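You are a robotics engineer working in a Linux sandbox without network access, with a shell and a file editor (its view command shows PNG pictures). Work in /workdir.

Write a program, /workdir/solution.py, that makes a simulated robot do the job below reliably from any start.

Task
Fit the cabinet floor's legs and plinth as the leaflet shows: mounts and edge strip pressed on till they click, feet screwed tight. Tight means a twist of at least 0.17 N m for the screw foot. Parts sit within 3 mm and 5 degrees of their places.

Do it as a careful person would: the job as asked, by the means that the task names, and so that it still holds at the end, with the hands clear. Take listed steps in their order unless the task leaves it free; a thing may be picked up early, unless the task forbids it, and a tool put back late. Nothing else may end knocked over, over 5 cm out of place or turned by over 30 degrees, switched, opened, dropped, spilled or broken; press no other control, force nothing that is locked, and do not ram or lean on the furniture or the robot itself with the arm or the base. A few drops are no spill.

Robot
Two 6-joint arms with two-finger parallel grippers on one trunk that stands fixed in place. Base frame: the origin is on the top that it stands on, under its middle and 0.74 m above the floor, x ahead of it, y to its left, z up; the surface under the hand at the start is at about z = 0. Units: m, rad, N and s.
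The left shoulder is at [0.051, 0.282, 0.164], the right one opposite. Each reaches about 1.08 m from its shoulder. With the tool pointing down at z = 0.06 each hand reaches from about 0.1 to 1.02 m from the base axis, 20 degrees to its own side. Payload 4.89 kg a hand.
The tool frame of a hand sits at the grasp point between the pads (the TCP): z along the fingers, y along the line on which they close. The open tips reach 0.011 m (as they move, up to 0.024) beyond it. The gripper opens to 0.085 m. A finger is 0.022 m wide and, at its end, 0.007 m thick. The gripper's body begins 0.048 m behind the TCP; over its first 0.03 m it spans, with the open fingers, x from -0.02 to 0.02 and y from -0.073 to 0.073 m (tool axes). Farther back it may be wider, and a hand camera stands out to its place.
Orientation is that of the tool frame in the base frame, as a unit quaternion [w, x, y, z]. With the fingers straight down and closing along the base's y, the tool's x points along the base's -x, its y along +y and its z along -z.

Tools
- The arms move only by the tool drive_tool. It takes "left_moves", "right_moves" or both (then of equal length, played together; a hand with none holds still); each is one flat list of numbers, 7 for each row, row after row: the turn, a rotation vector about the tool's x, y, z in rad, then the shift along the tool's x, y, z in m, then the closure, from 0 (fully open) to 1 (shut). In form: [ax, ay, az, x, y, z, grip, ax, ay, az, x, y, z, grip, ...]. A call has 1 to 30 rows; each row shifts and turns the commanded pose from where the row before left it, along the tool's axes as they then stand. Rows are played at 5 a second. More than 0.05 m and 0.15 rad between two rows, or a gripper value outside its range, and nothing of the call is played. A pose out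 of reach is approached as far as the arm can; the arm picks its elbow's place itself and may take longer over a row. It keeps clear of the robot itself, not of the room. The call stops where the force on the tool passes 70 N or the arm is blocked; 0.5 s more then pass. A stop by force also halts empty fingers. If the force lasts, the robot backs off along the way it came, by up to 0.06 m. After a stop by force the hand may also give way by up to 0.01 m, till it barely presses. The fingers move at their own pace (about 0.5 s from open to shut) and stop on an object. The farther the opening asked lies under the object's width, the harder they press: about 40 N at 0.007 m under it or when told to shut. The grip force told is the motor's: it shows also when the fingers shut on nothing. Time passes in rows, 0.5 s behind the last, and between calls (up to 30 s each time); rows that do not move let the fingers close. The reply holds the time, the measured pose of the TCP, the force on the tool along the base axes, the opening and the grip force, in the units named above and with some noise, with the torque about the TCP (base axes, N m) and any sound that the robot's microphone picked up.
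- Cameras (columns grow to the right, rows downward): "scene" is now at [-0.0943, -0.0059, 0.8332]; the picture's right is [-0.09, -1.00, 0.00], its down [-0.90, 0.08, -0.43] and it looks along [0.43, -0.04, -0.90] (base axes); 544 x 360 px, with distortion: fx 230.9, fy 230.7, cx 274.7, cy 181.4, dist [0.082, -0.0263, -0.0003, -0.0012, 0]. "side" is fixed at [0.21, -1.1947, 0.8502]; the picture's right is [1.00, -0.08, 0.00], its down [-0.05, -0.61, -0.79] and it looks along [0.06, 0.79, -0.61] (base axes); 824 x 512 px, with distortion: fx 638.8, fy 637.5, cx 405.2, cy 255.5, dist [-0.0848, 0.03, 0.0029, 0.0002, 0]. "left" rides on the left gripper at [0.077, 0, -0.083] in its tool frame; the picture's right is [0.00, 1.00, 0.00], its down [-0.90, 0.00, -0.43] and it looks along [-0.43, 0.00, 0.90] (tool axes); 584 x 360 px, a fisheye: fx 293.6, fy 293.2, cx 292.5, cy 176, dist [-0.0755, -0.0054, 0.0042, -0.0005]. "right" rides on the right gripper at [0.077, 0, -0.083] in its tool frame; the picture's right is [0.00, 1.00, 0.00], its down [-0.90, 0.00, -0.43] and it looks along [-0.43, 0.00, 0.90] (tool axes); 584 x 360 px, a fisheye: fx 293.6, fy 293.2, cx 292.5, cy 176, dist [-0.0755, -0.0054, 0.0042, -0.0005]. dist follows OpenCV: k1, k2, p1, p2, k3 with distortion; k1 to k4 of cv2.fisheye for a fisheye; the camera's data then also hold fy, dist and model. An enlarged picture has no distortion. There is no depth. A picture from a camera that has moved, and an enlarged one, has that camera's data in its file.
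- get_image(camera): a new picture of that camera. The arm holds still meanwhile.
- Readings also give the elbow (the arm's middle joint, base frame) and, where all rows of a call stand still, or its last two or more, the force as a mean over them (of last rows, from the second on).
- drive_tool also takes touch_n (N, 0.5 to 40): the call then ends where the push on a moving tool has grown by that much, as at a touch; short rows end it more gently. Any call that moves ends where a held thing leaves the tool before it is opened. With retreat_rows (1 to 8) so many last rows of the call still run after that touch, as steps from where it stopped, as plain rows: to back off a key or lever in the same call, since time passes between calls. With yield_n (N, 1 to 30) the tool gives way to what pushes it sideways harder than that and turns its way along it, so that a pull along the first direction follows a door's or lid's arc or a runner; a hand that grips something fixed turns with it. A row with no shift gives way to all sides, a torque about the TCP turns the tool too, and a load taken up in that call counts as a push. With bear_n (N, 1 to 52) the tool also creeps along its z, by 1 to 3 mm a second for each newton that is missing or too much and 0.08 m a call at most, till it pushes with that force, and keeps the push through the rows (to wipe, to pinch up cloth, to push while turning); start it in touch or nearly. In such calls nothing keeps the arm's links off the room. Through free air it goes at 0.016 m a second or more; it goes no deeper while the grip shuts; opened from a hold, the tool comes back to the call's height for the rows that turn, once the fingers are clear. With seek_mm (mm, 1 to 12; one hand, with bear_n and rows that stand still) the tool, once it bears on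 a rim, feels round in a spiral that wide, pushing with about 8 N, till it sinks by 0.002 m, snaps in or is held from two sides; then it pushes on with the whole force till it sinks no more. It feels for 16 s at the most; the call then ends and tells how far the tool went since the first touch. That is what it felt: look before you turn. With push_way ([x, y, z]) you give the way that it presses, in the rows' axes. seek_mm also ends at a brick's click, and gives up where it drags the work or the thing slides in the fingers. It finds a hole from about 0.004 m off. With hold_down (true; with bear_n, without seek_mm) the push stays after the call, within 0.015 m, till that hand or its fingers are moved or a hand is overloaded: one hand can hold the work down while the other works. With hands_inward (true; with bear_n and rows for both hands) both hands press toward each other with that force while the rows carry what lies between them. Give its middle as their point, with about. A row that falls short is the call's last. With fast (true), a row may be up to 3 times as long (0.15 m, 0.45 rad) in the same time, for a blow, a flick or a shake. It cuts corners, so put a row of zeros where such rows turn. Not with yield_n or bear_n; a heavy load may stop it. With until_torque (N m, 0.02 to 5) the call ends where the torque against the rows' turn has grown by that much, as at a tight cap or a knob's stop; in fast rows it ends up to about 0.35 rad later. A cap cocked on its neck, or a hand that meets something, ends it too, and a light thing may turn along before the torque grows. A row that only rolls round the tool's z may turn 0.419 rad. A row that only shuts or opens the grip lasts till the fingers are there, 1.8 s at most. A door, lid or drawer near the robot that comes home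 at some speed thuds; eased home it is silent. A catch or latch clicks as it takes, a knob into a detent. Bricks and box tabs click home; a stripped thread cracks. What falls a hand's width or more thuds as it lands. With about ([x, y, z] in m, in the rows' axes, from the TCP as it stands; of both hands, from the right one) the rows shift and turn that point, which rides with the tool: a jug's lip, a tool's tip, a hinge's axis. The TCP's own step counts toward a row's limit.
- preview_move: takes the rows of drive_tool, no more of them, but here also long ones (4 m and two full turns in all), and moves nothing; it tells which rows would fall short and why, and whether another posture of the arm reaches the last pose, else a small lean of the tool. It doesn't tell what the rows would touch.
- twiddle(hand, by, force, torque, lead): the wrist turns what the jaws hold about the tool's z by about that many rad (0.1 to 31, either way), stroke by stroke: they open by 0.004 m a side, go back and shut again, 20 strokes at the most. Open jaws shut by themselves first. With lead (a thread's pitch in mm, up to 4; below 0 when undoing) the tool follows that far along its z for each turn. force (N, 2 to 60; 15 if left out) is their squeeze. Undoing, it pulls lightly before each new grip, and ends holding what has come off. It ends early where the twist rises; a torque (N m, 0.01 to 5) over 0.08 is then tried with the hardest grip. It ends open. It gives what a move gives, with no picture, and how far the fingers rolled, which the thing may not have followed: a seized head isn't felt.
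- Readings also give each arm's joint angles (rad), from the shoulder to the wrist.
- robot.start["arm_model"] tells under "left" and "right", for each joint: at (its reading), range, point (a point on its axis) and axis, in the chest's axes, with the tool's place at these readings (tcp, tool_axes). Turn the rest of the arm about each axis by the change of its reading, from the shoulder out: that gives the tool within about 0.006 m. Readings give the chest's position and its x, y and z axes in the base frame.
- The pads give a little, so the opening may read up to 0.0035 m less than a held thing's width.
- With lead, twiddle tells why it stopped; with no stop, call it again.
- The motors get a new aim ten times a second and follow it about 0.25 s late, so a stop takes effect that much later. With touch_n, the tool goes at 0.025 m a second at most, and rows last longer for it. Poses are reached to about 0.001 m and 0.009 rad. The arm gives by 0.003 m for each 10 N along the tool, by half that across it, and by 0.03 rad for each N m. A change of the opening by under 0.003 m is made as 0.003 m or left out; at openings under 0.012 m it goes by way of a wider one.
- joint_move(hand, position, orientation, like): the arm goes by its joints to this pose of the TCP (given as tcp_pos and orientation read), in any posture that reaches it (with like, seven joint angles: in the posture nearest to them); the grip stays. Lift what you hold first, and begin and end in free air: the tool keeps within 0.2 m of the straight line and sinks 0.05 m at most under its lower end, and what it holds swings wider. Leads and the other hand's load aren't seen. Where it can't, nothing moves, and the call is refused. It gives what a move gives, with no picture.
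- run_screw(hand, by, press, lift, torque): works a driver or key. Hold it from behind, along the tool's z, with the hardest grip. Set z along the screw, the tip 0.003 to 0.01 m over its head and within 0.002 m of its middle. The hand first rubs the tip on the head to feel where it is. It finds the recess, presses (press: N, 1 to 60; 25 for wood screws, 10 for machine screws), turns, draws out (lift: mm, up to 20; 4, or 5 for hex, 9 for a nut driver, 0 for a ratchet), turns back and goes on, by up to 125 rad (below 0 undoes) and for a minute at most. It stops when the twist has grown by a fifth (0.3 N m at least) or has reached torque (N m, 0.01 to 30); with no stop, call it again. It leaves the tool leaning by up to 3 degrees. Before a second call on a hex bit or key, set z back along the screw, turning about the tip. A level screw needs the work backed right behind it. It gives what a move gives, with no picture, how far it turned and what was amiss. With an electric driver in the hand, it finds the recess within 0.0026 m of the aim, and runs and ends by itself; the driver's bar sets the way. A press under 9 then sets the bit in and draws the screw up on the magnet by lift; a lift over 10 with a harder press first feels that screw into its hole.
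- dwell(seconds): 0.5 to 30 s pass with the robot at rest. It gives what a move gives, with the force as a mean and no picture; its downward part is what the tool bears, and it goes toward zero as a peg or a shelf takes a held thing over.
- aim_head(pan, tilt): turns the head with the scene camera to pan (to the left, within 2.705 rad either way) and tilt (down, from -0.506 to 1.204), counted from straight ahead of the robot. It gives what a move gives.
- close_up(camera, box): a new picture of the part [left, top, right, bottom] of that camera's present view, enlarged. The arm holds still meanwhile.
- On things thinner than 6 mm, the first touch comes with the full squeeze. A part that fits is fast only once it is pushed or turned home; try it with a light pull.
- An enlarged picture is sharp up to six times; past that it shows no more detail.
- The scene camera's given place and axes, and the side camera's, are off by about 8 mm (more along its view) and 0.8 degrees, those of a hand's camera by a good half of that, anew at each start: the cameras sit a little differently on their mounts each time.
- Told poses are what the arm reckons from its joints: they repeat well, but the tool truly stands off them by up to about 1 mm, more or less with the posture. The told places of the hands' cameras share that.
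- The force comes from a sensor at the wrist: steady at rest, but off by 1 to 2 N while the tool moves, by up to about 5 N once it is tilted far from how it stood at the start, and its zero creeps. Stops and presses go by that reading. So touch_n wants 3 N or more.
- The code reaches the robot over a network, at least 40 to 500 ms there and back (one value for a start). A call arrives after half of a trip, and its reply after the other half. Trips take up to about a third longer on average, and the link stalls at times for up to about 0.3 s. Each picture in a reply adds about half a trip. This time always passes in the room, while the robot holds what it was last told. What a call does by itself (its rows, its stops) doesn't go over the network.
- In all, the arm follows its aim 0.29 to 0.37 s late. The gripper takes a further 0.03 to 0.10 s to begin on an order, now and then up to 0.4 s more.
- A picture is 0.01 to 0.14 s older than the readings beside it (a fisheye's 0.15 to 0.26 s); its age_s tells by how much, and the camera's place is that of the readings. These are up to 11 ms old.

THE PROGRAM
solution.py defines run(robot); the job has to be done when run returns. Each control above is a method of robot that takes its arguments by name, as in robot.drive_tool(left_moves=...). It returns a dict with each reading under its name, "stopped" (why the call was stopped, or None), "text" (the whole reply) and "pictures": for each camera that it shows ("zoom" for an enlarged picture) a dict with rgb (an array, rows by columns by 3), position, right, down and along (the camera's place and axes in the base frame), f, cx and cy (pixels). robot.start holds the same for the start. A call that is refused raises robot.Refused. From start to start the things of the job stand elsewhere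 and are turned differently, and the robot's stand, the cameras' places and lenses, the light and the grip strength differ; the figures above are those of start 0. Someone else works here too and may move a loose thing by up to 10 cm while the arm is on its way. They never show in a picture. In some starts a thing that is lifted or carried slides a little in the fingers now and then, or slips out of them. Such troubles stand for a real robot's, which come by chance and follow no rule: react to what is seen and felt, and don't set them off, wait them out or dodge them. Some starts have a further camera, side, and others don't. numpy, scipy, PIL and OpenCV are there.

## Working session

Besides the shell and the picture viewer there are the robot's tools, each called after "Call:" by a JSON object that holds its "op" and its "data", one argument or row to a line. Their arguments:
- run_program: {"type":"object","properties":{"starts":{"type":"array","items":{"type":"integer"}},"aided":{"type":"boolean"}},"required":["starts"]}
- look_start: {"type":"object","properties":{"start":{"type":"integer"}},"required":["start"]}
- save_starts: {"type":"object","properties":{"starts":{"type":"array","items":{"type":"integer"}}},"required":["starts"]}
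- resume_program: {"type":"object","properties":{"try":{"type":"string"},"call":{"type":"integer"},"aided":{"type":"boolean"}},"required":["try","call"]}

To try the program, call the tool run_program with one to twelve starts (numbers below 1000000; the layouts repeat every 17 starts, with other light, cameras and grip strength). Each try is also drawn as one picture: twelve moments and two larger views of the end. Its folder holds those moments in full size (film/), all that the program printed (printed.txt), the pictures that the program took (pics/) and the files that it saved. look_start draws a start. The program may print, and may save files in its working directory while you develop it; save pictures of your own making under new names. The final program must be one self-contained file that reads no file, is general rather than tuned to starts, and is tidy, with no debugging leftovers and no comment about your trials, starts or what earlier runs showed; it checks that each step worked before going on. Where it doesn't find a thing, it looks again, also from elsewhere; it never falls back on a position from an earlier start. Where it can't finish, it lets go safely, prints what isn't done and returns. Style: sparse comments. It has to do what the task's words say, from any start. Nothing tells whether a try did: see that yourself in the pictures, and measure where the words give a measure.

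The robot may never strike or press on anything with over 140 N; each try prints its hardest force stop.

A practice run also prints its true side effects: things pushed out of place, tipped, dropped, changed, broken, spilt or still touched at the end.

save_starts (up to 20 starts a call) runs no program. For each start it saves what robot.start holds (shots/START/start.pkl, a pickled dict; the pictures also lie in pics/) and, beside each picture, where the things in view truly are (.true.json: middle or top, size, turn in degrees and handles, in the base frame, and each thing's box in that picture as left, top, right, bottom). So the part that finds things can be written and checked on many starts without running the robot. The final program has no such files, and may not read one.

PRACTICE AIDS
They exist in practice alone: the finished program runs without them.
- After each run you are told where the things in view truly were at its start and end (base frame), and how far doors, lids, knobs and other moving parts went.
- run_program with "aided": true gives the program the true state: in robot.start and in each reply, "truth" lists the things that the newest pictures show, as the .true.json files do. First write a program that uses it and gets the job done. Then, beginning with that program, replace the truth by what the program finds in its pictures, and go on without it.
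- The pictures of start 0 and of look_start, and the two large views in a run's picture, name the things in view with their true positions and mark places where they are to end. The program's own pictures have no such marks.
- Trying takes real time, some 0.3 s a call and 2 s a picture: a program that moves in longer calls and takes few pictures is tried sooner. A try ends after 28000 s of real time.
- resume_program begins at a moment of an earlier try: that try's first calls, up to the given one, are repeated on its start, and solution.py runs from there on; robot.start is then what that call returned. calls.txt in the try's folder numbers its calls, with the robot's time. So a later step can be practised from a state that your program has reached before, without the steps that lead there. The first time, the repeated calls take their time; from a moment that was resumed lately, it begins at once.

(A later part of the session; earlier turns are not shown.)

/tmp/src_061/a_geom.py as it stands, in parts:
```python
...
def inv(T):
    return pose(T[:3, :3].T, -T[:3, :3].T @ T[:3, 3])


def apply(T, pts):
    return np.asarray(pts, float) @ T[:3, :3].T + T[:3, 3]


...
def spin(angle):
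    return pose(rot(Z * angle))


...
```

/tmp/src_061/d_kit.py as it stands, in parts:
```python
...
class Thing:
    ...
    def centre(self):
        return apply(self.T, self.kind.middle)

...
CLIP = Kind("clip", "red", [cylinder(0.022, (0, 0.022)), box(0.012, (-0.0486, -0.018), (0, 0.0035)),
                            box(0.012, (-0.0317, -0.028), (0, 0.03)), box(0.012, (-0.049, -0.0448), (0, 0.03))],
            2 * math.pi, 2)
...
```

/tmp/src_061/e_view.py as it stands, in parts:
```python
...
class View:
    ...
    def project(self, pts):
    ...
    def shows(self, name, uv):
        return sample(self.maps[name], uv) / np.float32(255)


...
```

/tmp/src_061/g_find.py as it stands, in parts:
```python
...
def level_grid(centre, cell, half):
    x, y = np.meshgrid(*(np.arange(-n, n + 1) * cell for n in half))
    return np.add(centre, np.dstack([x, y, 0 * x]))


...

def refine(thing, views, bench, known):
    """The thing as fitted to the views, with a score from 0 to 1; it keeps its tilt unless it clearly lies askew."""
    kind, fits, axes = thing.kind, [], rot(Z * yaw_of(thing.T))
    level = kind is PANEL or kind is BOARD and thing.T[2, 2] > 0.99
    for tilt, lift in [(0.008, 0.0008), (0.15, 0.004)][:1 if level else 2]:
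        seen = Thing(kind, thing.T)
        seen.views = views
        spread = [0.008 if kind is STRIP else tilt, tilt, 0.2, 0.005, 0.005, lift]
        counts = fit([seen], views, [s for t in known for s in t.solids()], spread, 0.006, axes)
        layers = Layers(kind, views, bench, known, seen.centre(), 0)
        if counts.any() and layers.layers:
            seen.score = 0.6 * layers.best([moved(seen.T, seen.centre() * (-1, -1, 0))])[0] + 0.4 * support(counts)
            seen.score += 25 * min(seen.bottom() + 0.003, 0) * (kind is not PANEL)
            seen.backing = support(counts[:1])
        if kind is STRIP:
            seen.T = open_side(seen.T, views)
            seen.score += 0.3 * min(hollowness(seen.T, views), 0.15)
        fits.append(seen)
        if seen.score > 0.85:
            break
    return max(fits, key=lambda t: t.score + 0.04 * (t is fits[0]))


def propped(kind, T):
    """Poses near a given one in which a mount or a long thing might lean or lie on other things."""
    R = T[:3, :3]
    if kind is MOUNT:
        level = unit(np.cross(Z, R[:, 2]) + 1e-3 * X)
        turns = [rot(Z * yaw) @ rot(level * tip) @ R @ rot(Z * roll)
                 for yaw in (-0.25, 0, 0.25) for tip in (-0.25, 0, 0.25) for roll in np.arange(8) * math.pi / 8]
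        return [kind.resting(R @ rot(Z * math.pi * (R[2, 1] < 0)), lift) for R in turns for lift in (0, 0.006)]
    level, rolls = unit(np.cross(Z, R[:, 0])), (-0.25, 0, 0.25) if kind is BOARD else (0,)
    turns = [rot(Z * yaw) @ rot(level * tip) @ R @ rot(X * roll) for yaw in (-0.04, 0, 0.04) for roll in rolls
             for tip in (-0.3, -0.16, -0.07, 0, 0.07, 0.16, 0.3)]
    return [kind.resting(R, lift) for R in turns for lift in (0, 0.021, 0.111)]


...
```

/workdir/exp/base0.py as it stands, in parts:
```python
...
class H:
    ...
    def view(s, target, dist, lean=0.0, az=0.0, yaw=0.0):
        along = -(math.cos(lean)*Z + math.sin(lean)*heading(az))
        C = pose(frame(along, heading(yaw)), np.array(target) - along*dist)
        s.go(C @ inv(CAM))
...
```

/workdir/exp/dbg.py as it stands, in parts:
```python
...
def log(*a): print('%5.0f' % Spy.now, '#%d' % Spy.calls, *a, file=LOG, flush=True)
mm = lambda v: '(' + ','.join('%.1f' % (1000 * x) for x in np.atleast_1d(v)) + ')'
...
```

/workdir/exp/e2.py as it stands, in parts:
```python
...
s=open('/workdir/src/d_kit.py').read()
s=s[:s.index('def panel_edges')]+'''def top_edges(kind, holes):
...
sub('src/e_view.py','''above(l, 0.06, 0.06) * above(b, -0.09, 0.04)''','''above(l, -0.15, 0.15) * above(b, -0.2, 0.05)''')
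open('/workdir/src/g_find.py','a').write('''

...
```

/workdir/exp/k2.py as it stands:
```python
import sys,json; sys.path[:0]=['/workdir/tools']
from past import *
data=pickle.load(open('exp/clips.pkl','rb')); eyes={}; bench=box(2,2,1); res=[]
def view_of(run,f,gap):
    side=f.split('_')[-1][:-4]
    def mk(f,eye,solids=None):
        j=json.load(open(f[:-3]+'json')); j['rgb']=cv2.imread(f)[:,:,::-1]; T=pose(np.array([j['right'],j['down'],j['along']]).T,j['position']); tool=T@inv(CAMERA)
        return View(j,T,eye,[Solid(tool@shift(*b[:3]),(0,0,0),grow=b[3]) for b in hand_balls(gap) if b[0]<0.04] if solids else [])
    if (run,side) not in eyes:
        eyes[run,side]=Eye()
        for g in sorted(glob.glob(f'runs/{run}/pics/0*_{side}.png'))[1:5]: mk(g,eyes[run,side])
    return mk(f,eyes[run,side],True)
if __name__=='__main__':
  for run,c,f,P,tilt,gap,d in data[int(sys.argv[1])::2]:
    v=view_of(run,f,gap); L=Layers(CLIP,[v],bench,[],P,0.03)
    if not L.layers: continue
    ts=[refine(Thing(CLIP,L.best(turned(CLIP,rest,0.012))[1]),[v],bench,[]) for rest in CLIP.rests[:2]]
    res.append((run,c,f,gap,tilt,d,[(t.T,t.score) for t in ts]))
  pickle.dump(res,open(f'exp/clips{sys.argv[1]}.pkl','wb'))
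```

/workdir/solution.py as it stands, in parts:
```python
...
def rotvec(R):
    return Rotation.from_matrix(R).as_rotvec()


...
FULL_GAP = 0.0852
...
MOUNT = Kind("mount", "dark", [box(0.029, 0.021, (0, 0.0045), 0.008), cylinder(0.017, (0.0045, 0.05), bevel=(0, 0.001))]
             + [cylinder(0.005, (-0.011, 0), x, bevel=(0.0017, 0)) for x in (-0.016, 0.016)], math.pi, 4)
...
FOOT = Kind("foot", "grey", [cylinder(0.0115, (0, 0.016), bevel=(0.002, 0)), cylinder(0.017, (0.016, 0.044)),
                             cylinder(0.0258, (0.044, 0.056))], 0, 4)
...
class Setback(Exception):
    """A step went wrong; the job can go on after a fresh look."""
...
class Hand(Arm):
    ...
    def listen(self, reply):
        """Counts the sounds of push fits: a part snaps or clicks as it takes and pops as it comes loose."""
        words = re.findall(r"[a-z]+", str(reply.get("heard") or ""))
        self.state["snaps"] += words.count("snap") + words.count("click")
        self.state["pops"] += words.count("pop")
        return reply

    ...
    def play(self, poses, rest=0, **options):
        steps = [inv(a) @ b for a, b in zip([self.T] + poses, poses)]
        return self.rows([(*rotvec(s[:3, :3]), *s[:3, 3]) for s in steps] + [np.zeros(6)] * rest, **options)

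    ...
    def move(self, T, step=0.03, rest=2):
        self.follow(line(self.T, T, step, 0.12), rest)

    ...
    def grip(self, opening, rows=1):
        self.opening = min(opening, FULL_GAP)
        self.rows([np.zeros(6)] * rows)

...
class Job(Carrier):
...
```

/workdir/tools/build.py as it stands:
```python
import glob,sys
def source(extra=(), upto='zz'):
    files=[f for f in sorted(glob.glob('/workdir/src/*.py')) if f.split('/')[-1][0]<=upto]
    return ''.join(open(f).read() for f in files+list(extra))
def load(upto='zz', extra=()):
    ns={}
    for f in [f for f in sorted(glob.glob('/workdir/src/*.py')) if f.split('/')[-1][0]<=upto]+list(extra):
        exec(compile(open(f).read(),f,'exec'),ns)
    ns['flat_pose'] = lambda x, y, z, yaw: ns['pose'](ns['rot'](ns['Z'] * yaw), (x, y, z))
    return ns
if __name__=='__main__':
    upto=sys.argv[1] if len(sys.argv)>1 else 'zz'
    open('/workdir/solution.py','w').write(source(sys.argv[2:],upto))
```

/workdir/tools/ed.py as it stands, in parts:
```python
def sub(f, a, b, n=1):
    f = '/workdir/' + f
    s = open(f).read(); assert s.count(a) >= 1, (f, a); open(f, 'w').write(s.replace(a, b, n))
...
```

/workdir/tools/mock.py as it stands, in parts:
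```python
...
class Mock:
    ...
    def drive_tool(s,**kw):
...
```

```bash
cd /workdir && cat > /tmp/e3.py <<'EOF'
import sys; sys.path[:0]=['/workdir/tools']
from ed import *
sub('src/g_find.py','''def refine(thing, views, bench, known):
    """The thing as fitted''','''def settle(thing, views, bench, known):
    """The thing as fitted''')
sub('src/g_find.py','''def propped(kind, T):''','''def refine(thing, views, bench, known):
    """The settled thing. A clip has much the same outline upside down, but then shows its channel's smooth back."""
    seen = settle(thing, views, bench, known)
    near = [view for view in views if np.linalg.norm(view.T[:3, 3] - seen.centre()) < 0.33]
    if seen.kind is not CLIP or abs(seen.T[2, 2]) < 0.9 or not near:
        return seen
    turn = inv(CLIP.rests[0]) @ spin(math.pi) @ CLIP.rests[1]
    twin = settle(Thing(CLIP, seen.T @ (turn if seen.T[2, 2] > 0 else inv(turn))), views, bench, known)
    over, upright = sorted((seen, twin), key=lambda t: t.T[2, 2])
    back = apply(over.T, level_grid((0, -0.036, 0), 0.0015, (4, 6)))
    ribs = [np.ptp(4 * view.shows("light", uv).mean(1)) for view in near for uv in [view.project(back)]
            if view.shows("open", uv).min() > 0.99 and view.shows("red", uv).mean() > 0.7]
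    if not ribs:
        return seen
    return over if over.score - upright.score > 2 * (np.median(ribs) - 0.25) else upright


def propped(kind, T):''')
EOF
python /tmp/e3.py; cat > exp/k4.py <<'EOF'
import sys,time; sys.path[:0]=['/workdir/exp']
from k2 import *
res=pickle.load(open(f'exp/clips{sys.argv[1]}.pkl','rb')); n=np.zeros((2,2,2),int)
for run,c,f,gap,tilt,d,ts in res:
    v=view_of(run,f,gap); out=[]
    for k,(T,sc) in enumerate(ts):
        t=refine(Thing(CLIP,T),[v],bench,[]); ok=(t.T[2,2]<0)==(tilt>5); n[int(tilt>5),k,int(ok)]+=1; out.append((ok,round(t.score,2),round(sc,2)))
    right=int(tilt>5)
    if not out[right][0] or (not out[1-right][0] and out[1-right][1]>0.68): print(run,c,tilt,round(d,2),[(bool(a),float(b),float(c)) for a,b,c in out])
print('true upright: start up/flip [wrong,right]',n[0].tolist(),' true flipped',n[1].tolist())
EOF
(OMP_NUM_THREADS=1 python exp/k4.py 0 & OMP_NUM_THREADS=1 python exp/k4.py 1; wait)
```

```text
048_start4 171 0 0.31 [(True, 0.78, 0.79), (False, 0.71, 0.7)]
050_start94 240 0 0.2 [(True, 0.81, 0.8), (False, 0.74, 0.73)]
051_start103 179 0 0.27 [(True, 0.82, 0.82), (False, 0.72, 0.71)]
056_start112 160 0 0.28 [(True, 0.83, 0.83), (False, 0.73, 0.72)]
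057_start119 39 0 0.12 [(True, 0.79, 0.77), (False, 0.69, 0.7)]
true upright: start up/flip [wrong,right] [[0, 144], [12, 132]]  true flipped [[5, 13], [0, 18]]
041_start46 119 0 0.28 [(True, 0.79, 0.78), (False, 0.78, 0.78)]
041_start51 41 0 0.12 [(True, 0.77, 0.77), (False, 0.7, 0.69)]
056_start112 117 0 0.29 [(True, 0.82, 0.82), (False, 0.7, 0.68)]
057_start120 113 0 0.31 [(True, 0.75, 0.75), (False, 0.7, 0.71)]
057_start129 117 0 0.27 [(True, 0.85, 0.85), (False, 0.8, 0.79)]
true upright: start up/flip [wrong,right] [[0, 146], [11, 135]]  true flipped [[6, 10], [0, 16]]
```

```bash
cd /workdir; cat exp/drop.py; grep -hE "held thing left the tool" runs/05[0-8]_*/log.txt | grep -E "^ +[0-9]+ #[0-9]+      [lr]" | sed -E 's/.*\} ([0-9]+) p \(([^)]*)\).*gap ([0-9.]+).*row ([0-9]+).*/\1 \4 \2 \3/' | awk '{split($3,a,","); printf "%s/%s z%d g%d; ", $2,$1,a[3],$4*1000}'
```

```text
# development only: lets a foot, the board and the strip fall once on their way, to practise picking them up again
import random
FALLS = {}
_follow = Hand.follow
def follow(s, poses, rest=2):
    kind = s.load and s.load.kind
    if kind in (FOOT, BOARD, STRIP):
        rnd = random.Random(int(1e4 * FIRST['left_tcp_pos'][0] + 1e3 * FIRST['pictures']['left']['f']) + (kind is STRIP) + 2 * (kind is FOOT))
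        left = FALLS.setdefault(kind, rnd.choice([4, 5, 6, 7, 8, 10, 12] if kind in LONG else [6, 10, 12, 14, 16, 18]) if kind is STRIP or rnd.random() < 0.7 else -1)
        if 0 < left <= len(poses):
            FALLS[kind] = -1; s.play(poses[:left]); shut = s.opening
            s.grip(s.gap + 0.006, 2); s.grip(shut, 2); log('XDROP', kind.name, mm(s.T[:3, 3]), s.gap)
            raise Setback('dropped on purpose')
        FALLS[kind] = left - len(poses)
    return _follow(s, poses, rest)
Hand.follow = follow
6/6 z105 g36; 6/6 z107 g35; 6/6 z107 g10; 4/4 z71 g25; 6/6 z102 g36; 7/19 z288 g25; 19/20 z125 g25; 5/6 z135 g43; 4/4 z70 g26; 7/7 z109 g10; 5/7 z90 g10; 5/21 z101 g26; 6/7 z114 g25; 4/4 z57 g25; 4/17 z122 g42; 6/6 z116 g25; 6/6 z110 g25; 12/12 z57 g24; 4/6 z105 g24; 4/4 z65 g1; 5/6 z107 g9; 13/13 z104 g50; 5/7 z151 g4; 5/12 z112 g26; 7/7 z115 g23; 29/29 z122 g26; 5/19 z135 g35; 25/25 z121 g25; 4/6 z117 g50; 5/6 z113 g26; 5/18 z247 g44; 5/7 z103 g42; 
```

```bash
cd /workdir && cat > exp/drop2.py <<'EOF'

# development only: lets parts fall on their way, to practise picking them up again
import random
DROP = dict(left=None, count=0, rnd=None)
_take = Job.take
def take(s, move):
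    DROP['rnd'] = rnd = DROP['rnd'] or random.Random(int(1e4 * FIRST['left_tcp_pos'][0] + 1e3 * FIRST['pictures']['left']['f']))
    chance = {MOUNT: 0.3, CLIP: 0.6, FOOT: 0.35}.get(move.thing.kind, 0.2)
    DROP['left'] = rnd.choice([4, 4, 5, 5, 7, 9, 12, 99, 99]) if rnd.random() < chance and DROP['count'] < 6 and not move.sequel else None
    return _take(s, move)
Job.take = take
_follow = Hand.follow
def follow(s, poses, rest=2):
    left = DROP['left']
    if s.load and left:
        if left > 50 and left < 99: left = max(len(poses) - DROP['rnd'].choice([0, 1, 3]), 1)
        if left <= len(poses):
            DROP['left'] = None; DROP['count'] += 1
            if left > 25: s.play(poses[:left - 25]); poses, left = poses[left - 25:], 25
            way = poses[:left + 1]; steps = [inv(a) @ b for a, b in zip([s.T] + way, way)] + [np.eye(4)] * 2
            grips = [1 - s.opening / FULL_GAP] * (left - 1) + [max(1 - (s.gap + 0.004) / FULL_GAP, 0)] * 9
            s.state.update(s.listen(s.robot.drive_tool(**{s.side + '_moves': [float(v) for t, g in zip(steps, grips) for v in (*rotvec(t[:3, :3]), *t[:3, 3], g)]})))
            s.grip(s.opening, 2); log('XDROP', s.load.kind.name, mm(s.T[:3, 3]), s.gap)
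            raise Setback('dropped on purpose')
        DROP['left'] = left - len(poses)
    return _follow(s, poses, rest)
Hand.follow = follow
_line_up = Job.line_up
_zero = Hand.zero
def zero(s):
    if s.load: DROP['left'] = None
    return _zero(s)
Hand.zero = zero
EOF
cp solution.py /tmp/final_061.py; python tools/build.py zz exp/dbg.py exp/drop2.py
```

```text
(no output)
```

Call:
{"op": "run_program", "data": {
  "starts": [160,161,162,163,164,165,166,167,168,169,170,171],
  "aided": true
}}

```text
start 160: the program ran to its end; ended at 1474 s after 698 calls; force stops 0; side effects: none; picture: runs/062_start160/film.png
truly, at the start (base frame, m): cabinet floor panel middle [0.31, -0.11, 0.012], turned -170.0 degrees; plinth clip middle [0.545, 0.216, 0.015], turned 54.0 degrees; plinth clip middle [0.622, -0.477, 0.015], turned -73.0 degrees; plinth board middle [0.34, 0.06, 0.047], turned 0.0 degrees; leg mount middle [0.173, 0.253, 0.02], turned -129.0 degrees; screw foot middle [0.091, 0.105, 0.028], turned 98.0 degrees; leg mount middle [0.445, -0.578, 0.02], turned -4.0 degrees; screw foot middle [0.288, -0.288, 0.031], turned 1.0 degrees; leg mount middle [0.414, 0.138, 0.02], turned -144.0 degrees; screw foot middle [0.294, 0.341, 0.028], turned -86.0 degrees; leg mount middle [0.218, -0.387, 0.027], turned -53.0 degrees; screw foot middle [0.366, -0.595, 0.028], turned 65.0 degrees; plinth edge strip middle [0.34, -0.36, 0.008], turned 0.0 degrees; leaflet middle [0.634, -0.212, 0.133], turned -93.0 degrees; taped screw carton middle [0.71, -0.7, 0.03], turned -98.0 degrees
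truly, at the end (base frame, m): cabinet floor panel middle [0.309, -0.109, 0.012], turned -170.0 degrees; plinth clip middle [0.402, -0.026, 0.041], turned -170.0 degrees; plinth clip middle [0.195, -0.06, 0.041], turned -171.0 degrees; plinth board middle [0.294, -0.019, 0.069], turned 10.0 degrees; leg mount middle [0.422, -0.143, 0.041], turned -171.0 degrees; screw foot middle [0.197, -0.075, 0.083], turned 100.0 degrees; leg mount middle [0.404, -0.04, 0.041], turned 9.0 degrees; screw foot middle [0.404, -0.04, 0.083], turned 50.0 degrees; leg mount middle [0.197, -0.075, 0.041], turned -171.0 degrees; screw foot middle [0.215, -0.178, 0.083], turned 94.0 degrees; leg mount middle [0.215, -0.178, 0.041], turned -171.0 degrees; screw foot middle [0.422, -0.143, 0.083], turned 178.0 degrees; plinth edge strip middle [0.294, -0.018, 0.103], turned 10.0 degrees
Setback: the right arm was held up (stopped in row 5 (right hand): the held thing left the tool; the commanded pose is now the measured one)
Setback: dropped on purpose
Setback: dropped on purpose
Setback: dropped on purpose
Setback: a clip was not gripped well
Setback: dropped on purpose
Setback: a clip was not found
Setback: dropped on purpose
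Setback: dropped on purpose
Setback: the left arm was held up (stopped in row 5 (left hand): the held thing left the tool; the commanded pose is now the measured one)
All parts are fitted.

start 161: the program ran to its end; ended at 1398 s after 572 calls; force stops 0; side effects: none; picture: runs/062_start161/film.png
truly, at the start (base frame, m): cabinet floor panel middle [0.33, -0.05, 0.012], turned -90.0 degrees; plinth clip middle [0.556, 0.286, 0.015], turned 89.0 degrees; plinth clip middle [0.575, -0.311, 0.015], turned -8.0 degrees; plinth board middle [0.34, 0.16, 0.047], turned 0.0 degrees; leg mount middle [0.308, 0.404, 0.02], turned -12.0 degrees; screw foot middle [0.185, 0.275, 0.028], turned -55.0 degrees; leg mount middle [0.4, -0.286, 0.029], turned 179.0 degrees; screw foot middle [0.034, -0.262, 0.028], turned -156.0 degrees; leg mount middle [0.167, 0.011, 0.02], turned -121.0 degrees; screw foot middle [0.4, 0.383, 0.028], turned 3.0 degrees; leg mount middle [0.228, -0.261, 0.031], turned -173.0 degrees; screw foot middle [0.166, -0.527, 0.028], turned 21.0 degrees; plinth edge strip middle [0.34, -0.26, 0.008], turned 0.0 degrees; leaflet middle [0.655, -0.027, 0.133], turned -92.0 degrees
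truly, at the end (base frame, m): cabinet floor panel middle [0.329, -0.05, 0.012], turned -90.0 degrees; plinth clip middle [0.519, 0.3, 0.015], turned 60.0 degrees; plinth clip middle [0.264, 0.055, 0.041], turned -89.0 degrees; plinth board middle [0.34, 0.16, 0.047], turned 0.0 degrees; leg mount middle [0.277, 0.055, 0.041], turned 91.0 degrees; screw foot middle [0.185, 0.275, 0.028], turned -55.0 degrees; leg mount middle [0.381, 0.055, 0.041], turned 91.0 degrees; screw foot middle [0.034, -0.262, 0.028], turned -156.0 degrees; leg mount middle [0.278, -0.155, 0.041], turned -90.0 degrees; screw foot middle [0.4, 0.383, 0.028], turned 3.0 degrees; leg mount middle [0.382, -0.155, 0.041], turned -90.0 degrees; screw foot middle [0.166, -0.527, 0.028], turned 21.0 degrees; plinth edge strip middle [0.34, -0.26, 0.007], turned 0.0 degrees
Setback: dropped on purpose
Setback: dropped on purpose
Setback: dropped on purpose
Setback: dropped on purpose
Setback: dropped on purpose
Setback: a clip is not where it was
Setback: dropped on purpose
Setback: a clip did not go in
Setback: the clip has shifted too far in the fingers
Setback: a clip did not go in
Setback: a clip did not go in
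Not done: a clip is not fitted; a clip is not fitted; a foot is not fitted; a foot is not fitted; a foot is not fitted; a foot is not fitted; a board is not fitted; a strip is not fitted

start 162: the program ran to its end; ended at 1617 s after 689 calls; force stops 0; side effects: none; picture: runs/062_start162/film.png
truly, at the start (base frame, m): cabinet floor panel middle [0.213, -0.012, 0.012], turned -95.0 degrees; plinth clip middle [0.461, 0.332, 0.015], turned 176.0 degrees; plinth clip middle [0.406, -0.275, 0.015], turned -170.0 degrees; plinth board middle [0.34, 0.21, 0.047], turned 0.0 degrees; leg mount middle [0.285, 0.437, 0.02], turned 81.0 degrees; screw foot middle [0.359, 0.523, 0.028], turned -53.0 degrees; leg mount middle [0.484, -0.392, 0.02], turned -178.0 degrees; screw foot middle [0.249, -0.49, 0.028], turned -116.0 degrees; leg mount middle [0.345, 0.29, 0.044], turned -90.0 degrees; screw foot middle [0.606, 0.337, 0.028], turned 129.0 degrees; leg mount middle [0.451, -0.005, 0.021], turned 122.0 degrees; screw foot middle [0.411, -0.368, 0.02], turned 133.0 degrees; plinth edge strip middle [0.34, -0.21, 0.008], turned 0.0 degrees; leaflet middle [0.637, 0.03, 0.133], turned -85.0 degrees
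truly, at the end (base frame, m): cabinet floor panel middle [0.272, -0.016, 0.012], turned -95.0 degrees; plinth clip middle [0.214, 0.095, 0.041], turned -95.0 degrees; plinth clip middle [0.196, -0.114, 0.041], turned -95.0 degrees; plinth board middle [0.18, -0.009, 0.069], turned 85.0 degrees; leg mount middle [0.229, 0.094, 0.041], turned -96.0 degrees; screw foot middle [0.211, -0.116, 0.083], turned 14.0 degrees; leg mount middle [0.211, -0.116, 0.041], turned 85.0 degrees; screw foot middle [0.315, -0.124, 0.083], turned -25.0 degrees; leg mount middle [0.332, 0.085, 0.041], turned -95.0 degrees; screw foot middle [0.332, 0.085, 0.083], turned 95.0 degrees; leg mount middle [0.315, -0.124, 0.041], turned 85.0 degrees; screw foot middle [0.229, 0.094, 0.083], turned -147.0 degrees; plinth edge strip middle [0.18, -0.009, 0.103], turned -95.0 degrees
Setback: dropped on purpose
Setback: dropped on purpose
Setback: dropped on purpose
Setback: dropped on purpose
Setback: dropped on purpose
Setback: dropped on purpose
All parts are fitted.

start 163: the program ran to its end; ended at 1567 s after 378 calls; force stops 0; side effects: pl mount0 on the floor; picture: runs/062_start163/film.png
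truly, at the start (base frame, m): cabinet floor panel middle [0.349, -0.161, 0.012], turned 100.0 degrees; plinth clip middle [0.489, 0.134, 0.015], turned 62.0 degrees; plinth clip middle [0.414, -0.456, 0.015], turned 173.0 degrees; plinth board middle [0.34, 0.06, 0.047], turned 0.0 degrees; leg mount middle [0.182, -0.133, 0.02], turned 99.0 degrees; screw foot middle [0.104, 0.086, 0.028], turned -134.0 degrees; leg mount middle [0.527, -0.458, 0.02], turned 119.0 degrees; screw foot middle [0.424, -0.598, 0.028], turned -77.0 degrees; leg mount middle [0.272, 0.295, 0.02], turned 61.0 degrees; screw foot middle [0.625, 0.13, 0.028], turned 17.0 degrees; leg mount middle [0.184, -0.248, 0.02], turned 25.0 degrees; screw foot middle [0.152, -0.567, 0.028], turned -78.0 degrees; plinth edge strip middle [0.357, -0.374, 0.008], turned -6.0 degrees; leaflet middle [0.655, -0.186, 0.133], turned -91.0 degrees
truly, at the end (base frame, m): cabinet floor panel middle [0.349, -0.161, 0.012], turned 100.0 degrees; plinth clip middle [0.489, 0.134, 0.015], turned 62.0 degrees; plinth clip middle [0.414, -0.456, 0.015], turned 173.0 degrees; plinth board middle [0.34, 0.06, 0.047], turned 0.0 degrees; leg mount middle [0.83, -0.624, -0.72], turned 68.0 degrees; screw foot middle [0.104, 0.086, 0.028], turned -134.0 degrees; leg mount middle [0.419, -0.255, 0.041], turned 101.0 degrees; screw foot middle [0.424, -0.598, 0.028], turned -77.0 degrees; leg mount middle [0.279, -0.067, 0.041], turned -80.0 degrees; screw foot middle [0.625, 0.13, 0.028], turned 17.0 degrees; leg mount middle [0.381, -0.049, 0.041], turned -79.0 degrees; screw foot middle [0.152, -0.567, 0.028], turned -78.0 degrees; plinth edge strip middle [0.357, -0.374, 0.008], turned -6.0 degrees
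Setback: dropped on purpose
Setback: dropped on purpose
Setback: a mount was not found
Setback: a mount was not found
Setback: a mount was not found
Setback: no way was found to move a mount
Setback: a mount is not where it was
Setback: a mount was not found
Setback: a mount was not found
Setback: a mount was not found
Setback: a mount was not found
Setback: a mount was not found
Not done: a mount is not fitted; a clip is not fitted; a clip is not fitted; a foot is not fitted; a foot is not fitted; a foot is not fitted; a foot is not fitted; a board is not fitted; a strip is not fitted

start 164: the program ran to its end; ended at 1348 s after 633 calls; force stops 0; side effects: none; picture: runs/062_start164/film.png
truly, at the start (base frame, m): cabinet floor panel middle [0.296, 0.013, 0.012], turned 9.0 degrees; plinth clip middle [0.552, 0.356, 0.015], turned -49.0 degrees; plinth clip middle [0.498, -0.316, 0.015], turned 163.0 degrees; plinth board middle [0.34, 0.26, 0.047], turned 0.0 degrees; leg mount middle [0.276, 0.289, 0.045], turned 0.0 degrees; screw foot middle [0.201, 0.425, 0.028], turned 116.0 degrees; leg mount middle [0.243, -0.428, 0.02], turned 56.0 degrees; screw foot middle [0.355, -0.394, 0.028], turned -62.0 degrees; leg mount middle [0.309, 0.538, 0.02], turned 170.0 degrees; screw foot middle [0.402, 0.475, 0.028], turned 61.0 degrees; leg mount middle [0.17, -0.338, 0.02], turned -17.0 degrees; screw foot middle [0.556, -0.22, 0.028], turned 167.0 degrees; plinth edge strip middle [0.225, -0.15, 0.008], turned 3.0 degrees; leaflet middle [0.649, 0.054, 0.133], turned -97.0 degrees
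truly, at the end (base frame, m): cabinet floor panel middle [0.296, 0.013, 0.012], turned 9.0 degrees; plinth clip middle [0.41, -0.036, 0.041], turned 9.0 degrees; plinth clip middle [0.203, -0.07, 0.041], turned 9.0 degrees; plinth board middle [0.311, -0.077, 0.069], turned 9.0 degrees; leg mount middle [0.408, -0.021, 0.041], turned 8.0 degrees; screw foot middle [0.184, 0.048, 0.083], turned 158.0 degrees; leg mount middle [0.2, -0.055, 0.041], turned 9.0 degrees; screw foot middle [0.391, 0.081, 0.083], turned -31.0 degrees; leg mount middle [0.391, 0.081, 0.041], turned -172.0 degrees; screw foot middle [0.2, -0.055, 0.083], turned -18.0 degrees; leg mount middle [0.184, 0.048, 0.041], turned -172.0 degrees; screw foot middle [0.408, -0.021, 0.083], turned -178.0 degrees; plinth edge strip middle [0.311, -0.078, 0.103], turned -171.0 degrees
Setback: dropped on purpose
Setback: dropped on purpose
Setback: dropped on purpose
Setback: dropped on purpose
Setback: dropped on purpose
Setback: dropped on purpose
All parts are fitted.

start 165: the program ran to its end; ended at 1322 s after 593 calls; force stops 0; side effects: none; picture: runs/062_start165/film.png
truly, at the start (base frame, m): cabinet floor panel middle [0.33, 0.15, 0.012], turned -90.0 degrees; plinth clip middle [0.511, 0.425, 0.015], turned -34.0 degrees; plinth clip middle [0.047, -0.116, 0.015], turned 84.0 degrees; plinth board middle [0.34, 0.36, 0.047], turned 0.0 degrees; leg mount middle [0.255, 0.44, 0.044], turned -90.0 degrees; screw foot middle [0.146, 0.522, 0.028], turned -165.0 degrees; leg mount middle [0.469, -0.246, 0.02], turned -100.0 degrees; screw foot middle [0.34, -0.299, 0.028], turned 30.0 degrees; leg mount middle [0.147, 0.176, 0.02], turned -23.0 degrees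; screw foot middle [0.406, 0.524, 0.028], turned -165.0 degrees; leg mount middle [0.437, -0.183, 0.02], turned -37.0 degrees; screw foot middle [0.345, -0.225, 0.036], turned -90.0 degrees; plinth edge strip middle [0.327, -0.058, 0.008], turned 0.0 degrees; leaflet middle [0.622, 0.08, 0.133], turned -92.0 degrees
truly, at the end (base frame, m): cabinet floor panel middle [0.329, 0.15, 0.012], turned -90.0 degrees; plinth clip middle [0.261, 0.046, 0.041], turned -91.0 degrees; plinth clip middle [0.262, 0.256, 0.041], turned -91.0 degrees; plinth board middle [0.237, 0.151, 0.069], turned -90.0 degrees; leg mount middle [0.38, 0.045, 0.041], turned 89.0 degrees; screw foot middle [0.277, 0.255, 0.083], turned 105.0 degrees; leg mount middle [0.277, 0.255, 0.041], turned 89.0 degrees; screw foot middle [0.276, 0.045, 0.083], turned 82.0 degrees; leg mount middle [0.276, 0.045, 0.041], turned 89.0 degrees; screw foot middle [0.381, 0.254, 0.083], turned 159.0 degrees; leg mount middle [0.381, 0.254, 0.041], turned -91.0 degrees; screw foot middle [0.38, 0.045, 0.083], turned -47.0 degrees; plinth edge strip middle [0.237, 0.151, 0.103], turned 90.0 degrees
Setback: dropped on purpose
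Setback: dropped on purpose
Setback: dropped on purpose
Setback: dropped on purpose
Setback: dropped on purpose
Setback: dropped on purpose
All parts are fitted.

start 166: the program ran to its end; ended at 1391 s after 686 calls; force stops 0; side effects: none; picture: runs/062_start166/film.png
truly, at the start (base frame, m): cabinet floor panel middle [0.261, -0.012, 0.012], turned -180.0 degrees; plinth clip middle [0.546, 0.201, 0.015], turned 95.0 degrees; plinth clip middle [0.476, -0.392, 0.015], turned 45.0 degrees; plinth board middle [0.34, 0.16, 0.047], turned 0.0 degrees; leg mount middle [0.527, 0.293, 0.02], turned 38.0 degrees; screw foot middle [0.187, 0.343, 0.028], turned -138.0 degrees; leg mount middle [0.275, -0.521, 0.02], turned -63.0 degrees; screw foot middle [0.178, -0.48, 0.02], turned -39.0 degrees; leg mount middle [0.423, 0.336, 0.02], turned -12.0 degrees; screw foot middle [0.335, 0.405, 0.02], turned 28.0 degrees; leg mount middle [0.183, -0.302, 0.02], turned 138.0 degrees; screw foot middle [0.105, -0.203, 0.028], turned 88.0 degrees; plinth edge strip middle [0.34, -0.26, 0.008], turned 0.0 degrees; leaflet middle [0.634, -0.12, 0.133], turned -88.0 degrees; taped screw carton middle [0.71, -0.6, 0.03], turned -98.0 degrees
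truly, at the end (base frame, m): cabinet floor panel middle [0.262, -0.013, 0.012], turned 180.0 degrees; plinth clip middle [0.367, 0.054, 0.041], turned 179.0 degrees; plinth clip middle [0.157, 0.055, 0.041], turned 179.0 degrees; plinth board middle [0.261, 0.079, 0.069], turned 0.0 degrees; leg mount middle [0.367, 0.039, 0.041], turned 179.0 degrees; screw foot middle [0.367, -0.065, 0.083], turned -176.0 degrees; leg mount middle [0.156, -0.065, 0.041], turned -1.0 degrees; screw foot middle [0.156, -0.065, 0.083], turned 20.0 degrees; leg mount middle [0.156, 0.039, 0.041], turned -1.0 degrees; screw foot middle [0.156, 0.039, 0.083], turned -72.0 degrees; leg mount middle [0.367, -0.065, 0.041], turned 179.0 degrees; screw foot middle [0.367, 0.039, 0.083], turned 126.0 degrees; plinth edge strip middle [0.261, 0.079, 0.103], turned 0.0 degrees
Setback: dropped on purpose
Setback: the right arm was held up (stopped in row 6 (right hand): the held thing left the tool; the commanded pose is now the measured one)
Setback: dropped on purpose
Setback: dropped on purpose
Setback: dropped on purpose
Setback: dropped on purpose
Setback: dropped on purpose
Setback: the right arm was held up (stopped in row 6 (right hand): the held thing left the tool; the commanded pose is now the measured one)
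All parts are fitted.

start 167: the program ran to its end; ended at 1519 s after 697 calls; force stops 0; side effects: none; picture: runs/062_start167/film.png
truly, at the start (base frame, m): cabinet floor panel middle [0.247, -0.075, 0.012], turned -28.0 degrees; plinth clip middle [0.511, 0.215, 0.015], turned -133.0 degrees; plinth clip middle [0.245, -0.576, 0.015], turned -118.0 degrees; plinth board middle [0.34, 0.11, 0.047], turned 0.0 degrees; leg mount middle [0.186, 0.153, 0.02], turned 26.0 degrees; screw foot middle [0.117, 0.302, 0.028], turned -81.0 degrees; leg mount middle [0.527, -0.374, 0.02], turned 97.0 degrees; screw foot middle [0.477, -0.462, 0.028], turned 83.0 degrees; leg mount middle [0.345, 0.19, 0.044], turned -90.0 degrees; screw foot middle [0.293, 0.366, 0.028], turned 169.0 degrees; leg mount middle [0.27, -0.285, 0.028], turned -19.0 degrees; screw foot middle [0.419, -0.403, 0.02], turned 83.0 degrees; plinth edge strip middle [0.256, -0.316, 0.008], turned 7.0 degrees; leaflet middle [0.642, -0.11, 0.133], turned -85.0 degrees; taped screw carton middle [0.71, -0.65, 0.03], turned -98.0 degrees
truly, at the end (base frame, m): cabinet floor panel middle [0.246, -0.075, 0.012], turned -27.0 degrees; plinth clip middle [0.309, -0.183, 0.041], turned -27.0 degrees; plinth clip middle [0.122, -0.087, 0.041], turned -27.0 degrees; plinth board middle [0.205, -0.157, 0.069], turned -27.0 degrees; leg mount middle [0.363, -0.076, 0.041], turned -28.0 degrees; screw foot middle [0.129, -0.074, 0.083], turned -73.0 degrees; leg mount middle [0.176, 0.019, 0.041], turned -27.0 degrees; screw foot middle [0.363, -0.076, 0.083], turned 148.0 degrees; leg mount middle [0.129, -0.074, 0.041], turned -27.0 degrees; screw foot middle [0.176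, 0.019, 0.083], turned 107.0 degrees; leg mount middle [0.316, -0.169, 0.041], turned 152.0 degrees; screw foot middle [0.316, -0.169, 0.083], turned -74.0 degrees; plinth edge strip middle [0.204, -0.157, 0.103], turned -27.0 degrees
Setback: dropped on purpose
Setback: dropped on purpose
Setback: dropped on purpose
Setback: dropped on purpose
Setback: the fingers met something on the way to a mount
Setback: dropped on purpose
Setback: dropped on purpose
All parts are fitted.

start 168: the program ran to its end; ended at 1460 s after 640 calls; force stops 0; side effects: none; picture: runs/062_start168/film.png
truly, at the start (base frame, m): cabinet floor panel middle [0.332, 0.142, 0.012], turned 0.0 degrees; plinth clip middle [0.304, 0.627, 0.015], turned 137.0 degrees; plinth clip middle [0.485, -0.154, 0.015], turned 96.0 degrees; plinth board middle [0.34, 0.36, 0.047], turned 0.0 degrees; leg mount middle [0.255, 0.44, 0.044], turned -90.0 degrees; screw foot middle [0.187, 0.542, 0.028], turned 108.0 degrees; leg mount middle [0.3, -0.067, 0.02], turned 60.0 degrees; screw foot middle [0.345, -0.324, 0.028], turned -7.0 degrees; leg mount middle [0.146, 0.313, 0.02], turned -143.0 degrees; screw foot middle [0.468, 0.492, 0.028], turned 6.0 degrees; leg mount middle [0.194, -0.211, 0.02], turned 11.0 degrees; screw foot middle [0.401, -0.053, 0.028], turned -8.0 degrees; plinth edge strip middle [0.157, -0.148, 0.008], turned 81.0 degrees; taped screw carton middle [0.71, -0.4, 0.03], turned -98.0 degrees
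truly, at the end (base frame, m): cabinet floor panel middle [0.331, 0.141, 0.012], turned 1.0 degrees; plinth clip middle [0.227, 0.073, 0.041], turned 0.0 degrees; plinth clip middle [0.436, 0.076, 0.041], turned 0.0 degrees; plinth board middle [0.331, 0.05, 0.069], turned -179.0 degrees; leg mount middle [0.436, 0.091, 0.041], turned 0.0 degrees; screw foot middle [0.226, 0.088, 0.083], turned 98.0 degrees; leg mount middle [0.435, 0.195, 0.041], turned -179.0 degrees; screw foot middle [0.224, 0.192, 0.083], turned -38.0 degrees; leg mount middle [0.224, 0.192, 0.041], turned -179.0 degrees; screw foot middle [0.435, 0.195, 0.083], turned -30.0 degrees; leg mount middle [0.226, 0.088, 0.041], turned 0.0 degrees; screw foot middle [0.436, 0.091, 0.083], turned 17.0 degrees; plinth edge strip middle [0.331, 0.049, 0.103], turned 1.0 degrees
Setback: the right arm was held up (stopped in row 30 (right hand): the held thing left the tool; the commanded pose is now the measured one)
Setback: dropped on purpose
Setback: dropped on purpose
Setback: dropped on purpose
Setback: dropped on purpose
Setback: dropped on purpose
Setback: dropped on purpose
Setback: a foot is not where it was
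All parts are fitted.

start 169: the program ran to its end; ended at 967 s after 404 calls; force stops 0; side effects: none; picture: runs/062_start169/film.png
truly, at the start (base frame, m): cabinet floor panel middle [0.287, 0.015, 0.012], turned -2.0 degrees; plinth clip middle [0.493, 0.343, 0.015], turned -178.0 degrees; plinth clip middle [0.632, -0.239, 0.015], turned 61.0 degrees; plinth board middle [0.34, 0.26, 0.047], turned 0.0 degrees; leg mount middle [0.186, 0.388, 0.02], turned 122.0 degrees; screw foot middle [0.202, 0.504, 0.028], turned 99.0 degrees; leg mount middle [0.507, -0.243, 0.02], turned -50.0 degrees; screw foot middle [0.255, -0.384, 0.028], turned 47.0 degrees; leg mount middle [0.261, 0.177, 0.023], turned -82.0 degrees; screw foot middle [0.345, 0.425, 0.036], turned -90.0 degrees; leg mount middle [0.15, -0.184, 0.028], turned -155.0 degrees; screw foot middle [0.146, -0.266, 0.028], turned 165.0 degrees; plinth edge strip middle [0.276, -0.155, 0.008], turned -2.0 degrees; taped screw carton middle [0.71, -0.5, 0.03], turned -98.0 degrees; leaflet middle [0.617, 0.066, 0.133], turned -91.0 degrees
truly, at the end (base frame, m): cabinet floor panel middle [0.287, 0.015, 0.012], turned -2.0 degrees; plinth clip middle [0.184, -0.052, 0.073], turned 4.0 degrees; plinth clip middle [0.391, -0.055, 0.041], turned -2.0 degrees; plinth board middle [0.34, 0.26, 0.047], turned 0.0 degrees; leg mount middle [0.181, -0.035, 0.041], turned 178.0 degrees; screw foot middle [0.202, 0.504, 0.028], turned 99.0 degrees; leg mount middle [0.394, 0.064, 0.041], turned -2.0 degrees; screw foot middle [0.255, -0.384, 0.028], turned 47.0 degrees; leg mount middle [0.184, 0.069, 0.041], turned -2.0 degrees; screw foot middle [0.345, 0.425, 0.036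], turned -90.0 degrees; leg mount middle [0.391, -0.04, 0.041], turned 179.0 degrees; screw foot middle [0.146, -0.266, 0.028], turned 165.0 degrees; plinth edge strip middle [0.276, -0.155, 0.008], turned -2.0 degrees
Setback: dropped on purpose
Setback: dropped on purpose
Setback: dropped on purpose
Setback: dropped on purpose
Setback: dropped on purpose
Setback: dropped on purpose
Setback: a clip slipped out
Setback: a clip was not found
Setback: a clip was not found
Setback: a clip was not found
Setback: a clip was not found
Setback: a clip was not found
Setback: a clip was not found
Not done: a clip is not fitted; a foot is not fitted; a foot is not fitted; a foot is not fitted; a foot is not fitted; a board is not fitted; a strip is not fitted

start 170: the program ran to its end; ended at 1412 s after 604 calls; force stops 0; side effects: none; picture: runs/062_start170/film.png
truly, at the start (base frame, m): cabinet floor panel middle [0.275, -0.049, 0.012], turned -8.0 degrees; plinth clip middle [0.429, 0.306, 0.015], turned -164.0 degrees; plinth clip middle [0.437, -0.383, 0.015], turned -164.0 degrees; plinth board middle [0.34, 0.16, 0.047], turned 0.0 degrees; leg mount middle [0.503, 0.247, 0.02], turned -124.0 degrees; screw foot middle [0.469, 0.4, 0.028], turned 24.0 degrees; leg mount middle [0.172, -0.38, 0.02], turned -93.0 degrees; screw foot middle [0.369, -0.521, 0.028], turned 119.0 degrees; leg mount middle [0.226, 0.416, 0.02], turned -164.0 degrees; screw foot middle [0.329, 0.388, 0.028], turned 80.0 degrees; leg mount middle [0.399, -0.238, 0.032], turned 7.0 degrees; screw foot middle [0.223, -0.479, 0.028], turned 49.0 degrees; plinth edge strip middle [0.272, -0.261, 0.008], turned -170.0 degrees; leaflet middle [0.638, -0.111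, 0.133], turned -95.0 degrees; taped screw carton middle [0.71, -0.6, 0.03], turned -98.0 degrees
truly, at the end (base frame, m): cabinet floor panel middle [0.275, -0.05, 0.012], turned -9.0 degrees; plinth clip middle [0.368, -0.132, 0.041], turned -9.0 degrees; plinth clip middle [0.16, -0.1, 0.041], turned -9.0 degrees; plinth board middle [0.261, -0.14, 0.069], turned -9.0 degrees; leg mount middle [0.387, -0.014, 0.041], turned 171.0 degrees; screw foot middle [0.387, -0.014, 0.083], turned 15.0 degrees; leg mount middle [0.163, -0.085, 0.041], turned 171.0 degrees; screw foot middle [0.179, 0.018, 0.083], turned -157.0 degrees; leg mount middle [0.179, 0.018, 0.041], turned 170.0 degrees; screw foot middle [0.163, -0.085, 0.083], turned 87.0 degrees; leg mount middle [0.371, -0.117, 0.041], turned 170.0 degrees; screw foot middle [0.371, -0.117, 0.083], turned 118.0 degrees; plinth edge strip middle [0.261, -0.141, 0.103], turned -9.0 degrees
Setback: dropped on purpose
Setback: dropped on purpose
Setback: dropped on purpose
Setback: a clip was not gripped well
Setback: dropped on purpose
Setback: dropped on purpose
Setback: dropped on purpose
All parts are fitted.

start 171: the program ran to its end; ended at 1554 s after 785 calls; force stops 0; side effects: none; picture: runs/062_start171/film.png
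truly, at the start (base frame, m): cabinet floor panel middle [0.228, -0.171, 0.012], turned -13.0 degrees; plinth clip middle [0.479, 0.163, 0.015], turned 53.0 degrees; plinth clip middle [0.513, -0.504, 0.015], turned -83.0 degrees; plinth board middle [0.34, 0.06, 0.047], turned 0.0 degrees; leg mount middle [0.344, 0.301, 0.02], turned 1.0 degrees; screw foot middle [0.108, 0.225, 0.028], turned 17.0 degrees; leg mount middle [0.298, -0.362, 0.02], turned 89.0 degrees; screw foot middle [0.192, -0.579, 0.028], turned 51.0 degrees; leg mount middle [0.444, 0.28, 0.02], turned -171.0 degrees; screw foot middle [0.196, 0.158, 0.028], turned 142.0 degrees; leg mount middle [0.195, -0.359, 0.02], turned -73.0 degrees; screw foot middle [0.343, -0.594, 0.028], turned 52.0 degrees; plinth edge strip middle [0.488, -0.268, 0.008], turned -92.0 degrees; leaflet middle [0.633, -0.103, 0.133], turned -89.0 degrees; taped screw carton middle [0.71, -0.7, 0.03], turned -98.0 degrees
truly, at the end (base frame, m): cabinet floor panel middle [0.229, -0.172, 0.012], turned -13.0 degrees; plinth clip middle [0.316, -0.261, 0.041], turned -14.0 degrees; plinth clip middle [0.112, -0.214, 0.041], turned -13.0 degrees; plinth board middle [0.209, -0.261, 0.069], turned -13.0 degrees; leg mount middle [0.138, -0.098, 0.041], turned 166.0 degrees; screw foot middle [0.138, -0.098, 0.083], turned 4.0 degrees; leg mount middle [0.115, -0.199, 0.041], turned -14.0 degrees; screw foot middle [0.115, -0.199, 0.083], turned -10.0 degrees; leg mount middle [0.343, -0.145, 0.041], turned -14.0 degrees; screw foot middle [0.343, -0.145, 0.083], turned 133.0 degrees; leg mount middle [0.32, -0.246, 0.041], turned 166.0 degrees; screw foot middle [0.32, -0.246, 0.083], turned 118.0 degrees; plinth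 edge strip middle [0.208, -0.262, 0.103], turned -13.0 degrees
Setback: dropped on purpose
Setback: dropped on purpose
Setback: dropped on purpose
Setback: dropped on purpose
Setback: dropped on purpose
Setback: dropped on purpose
Setback: a strip did not go in
All parts are fitted.
```

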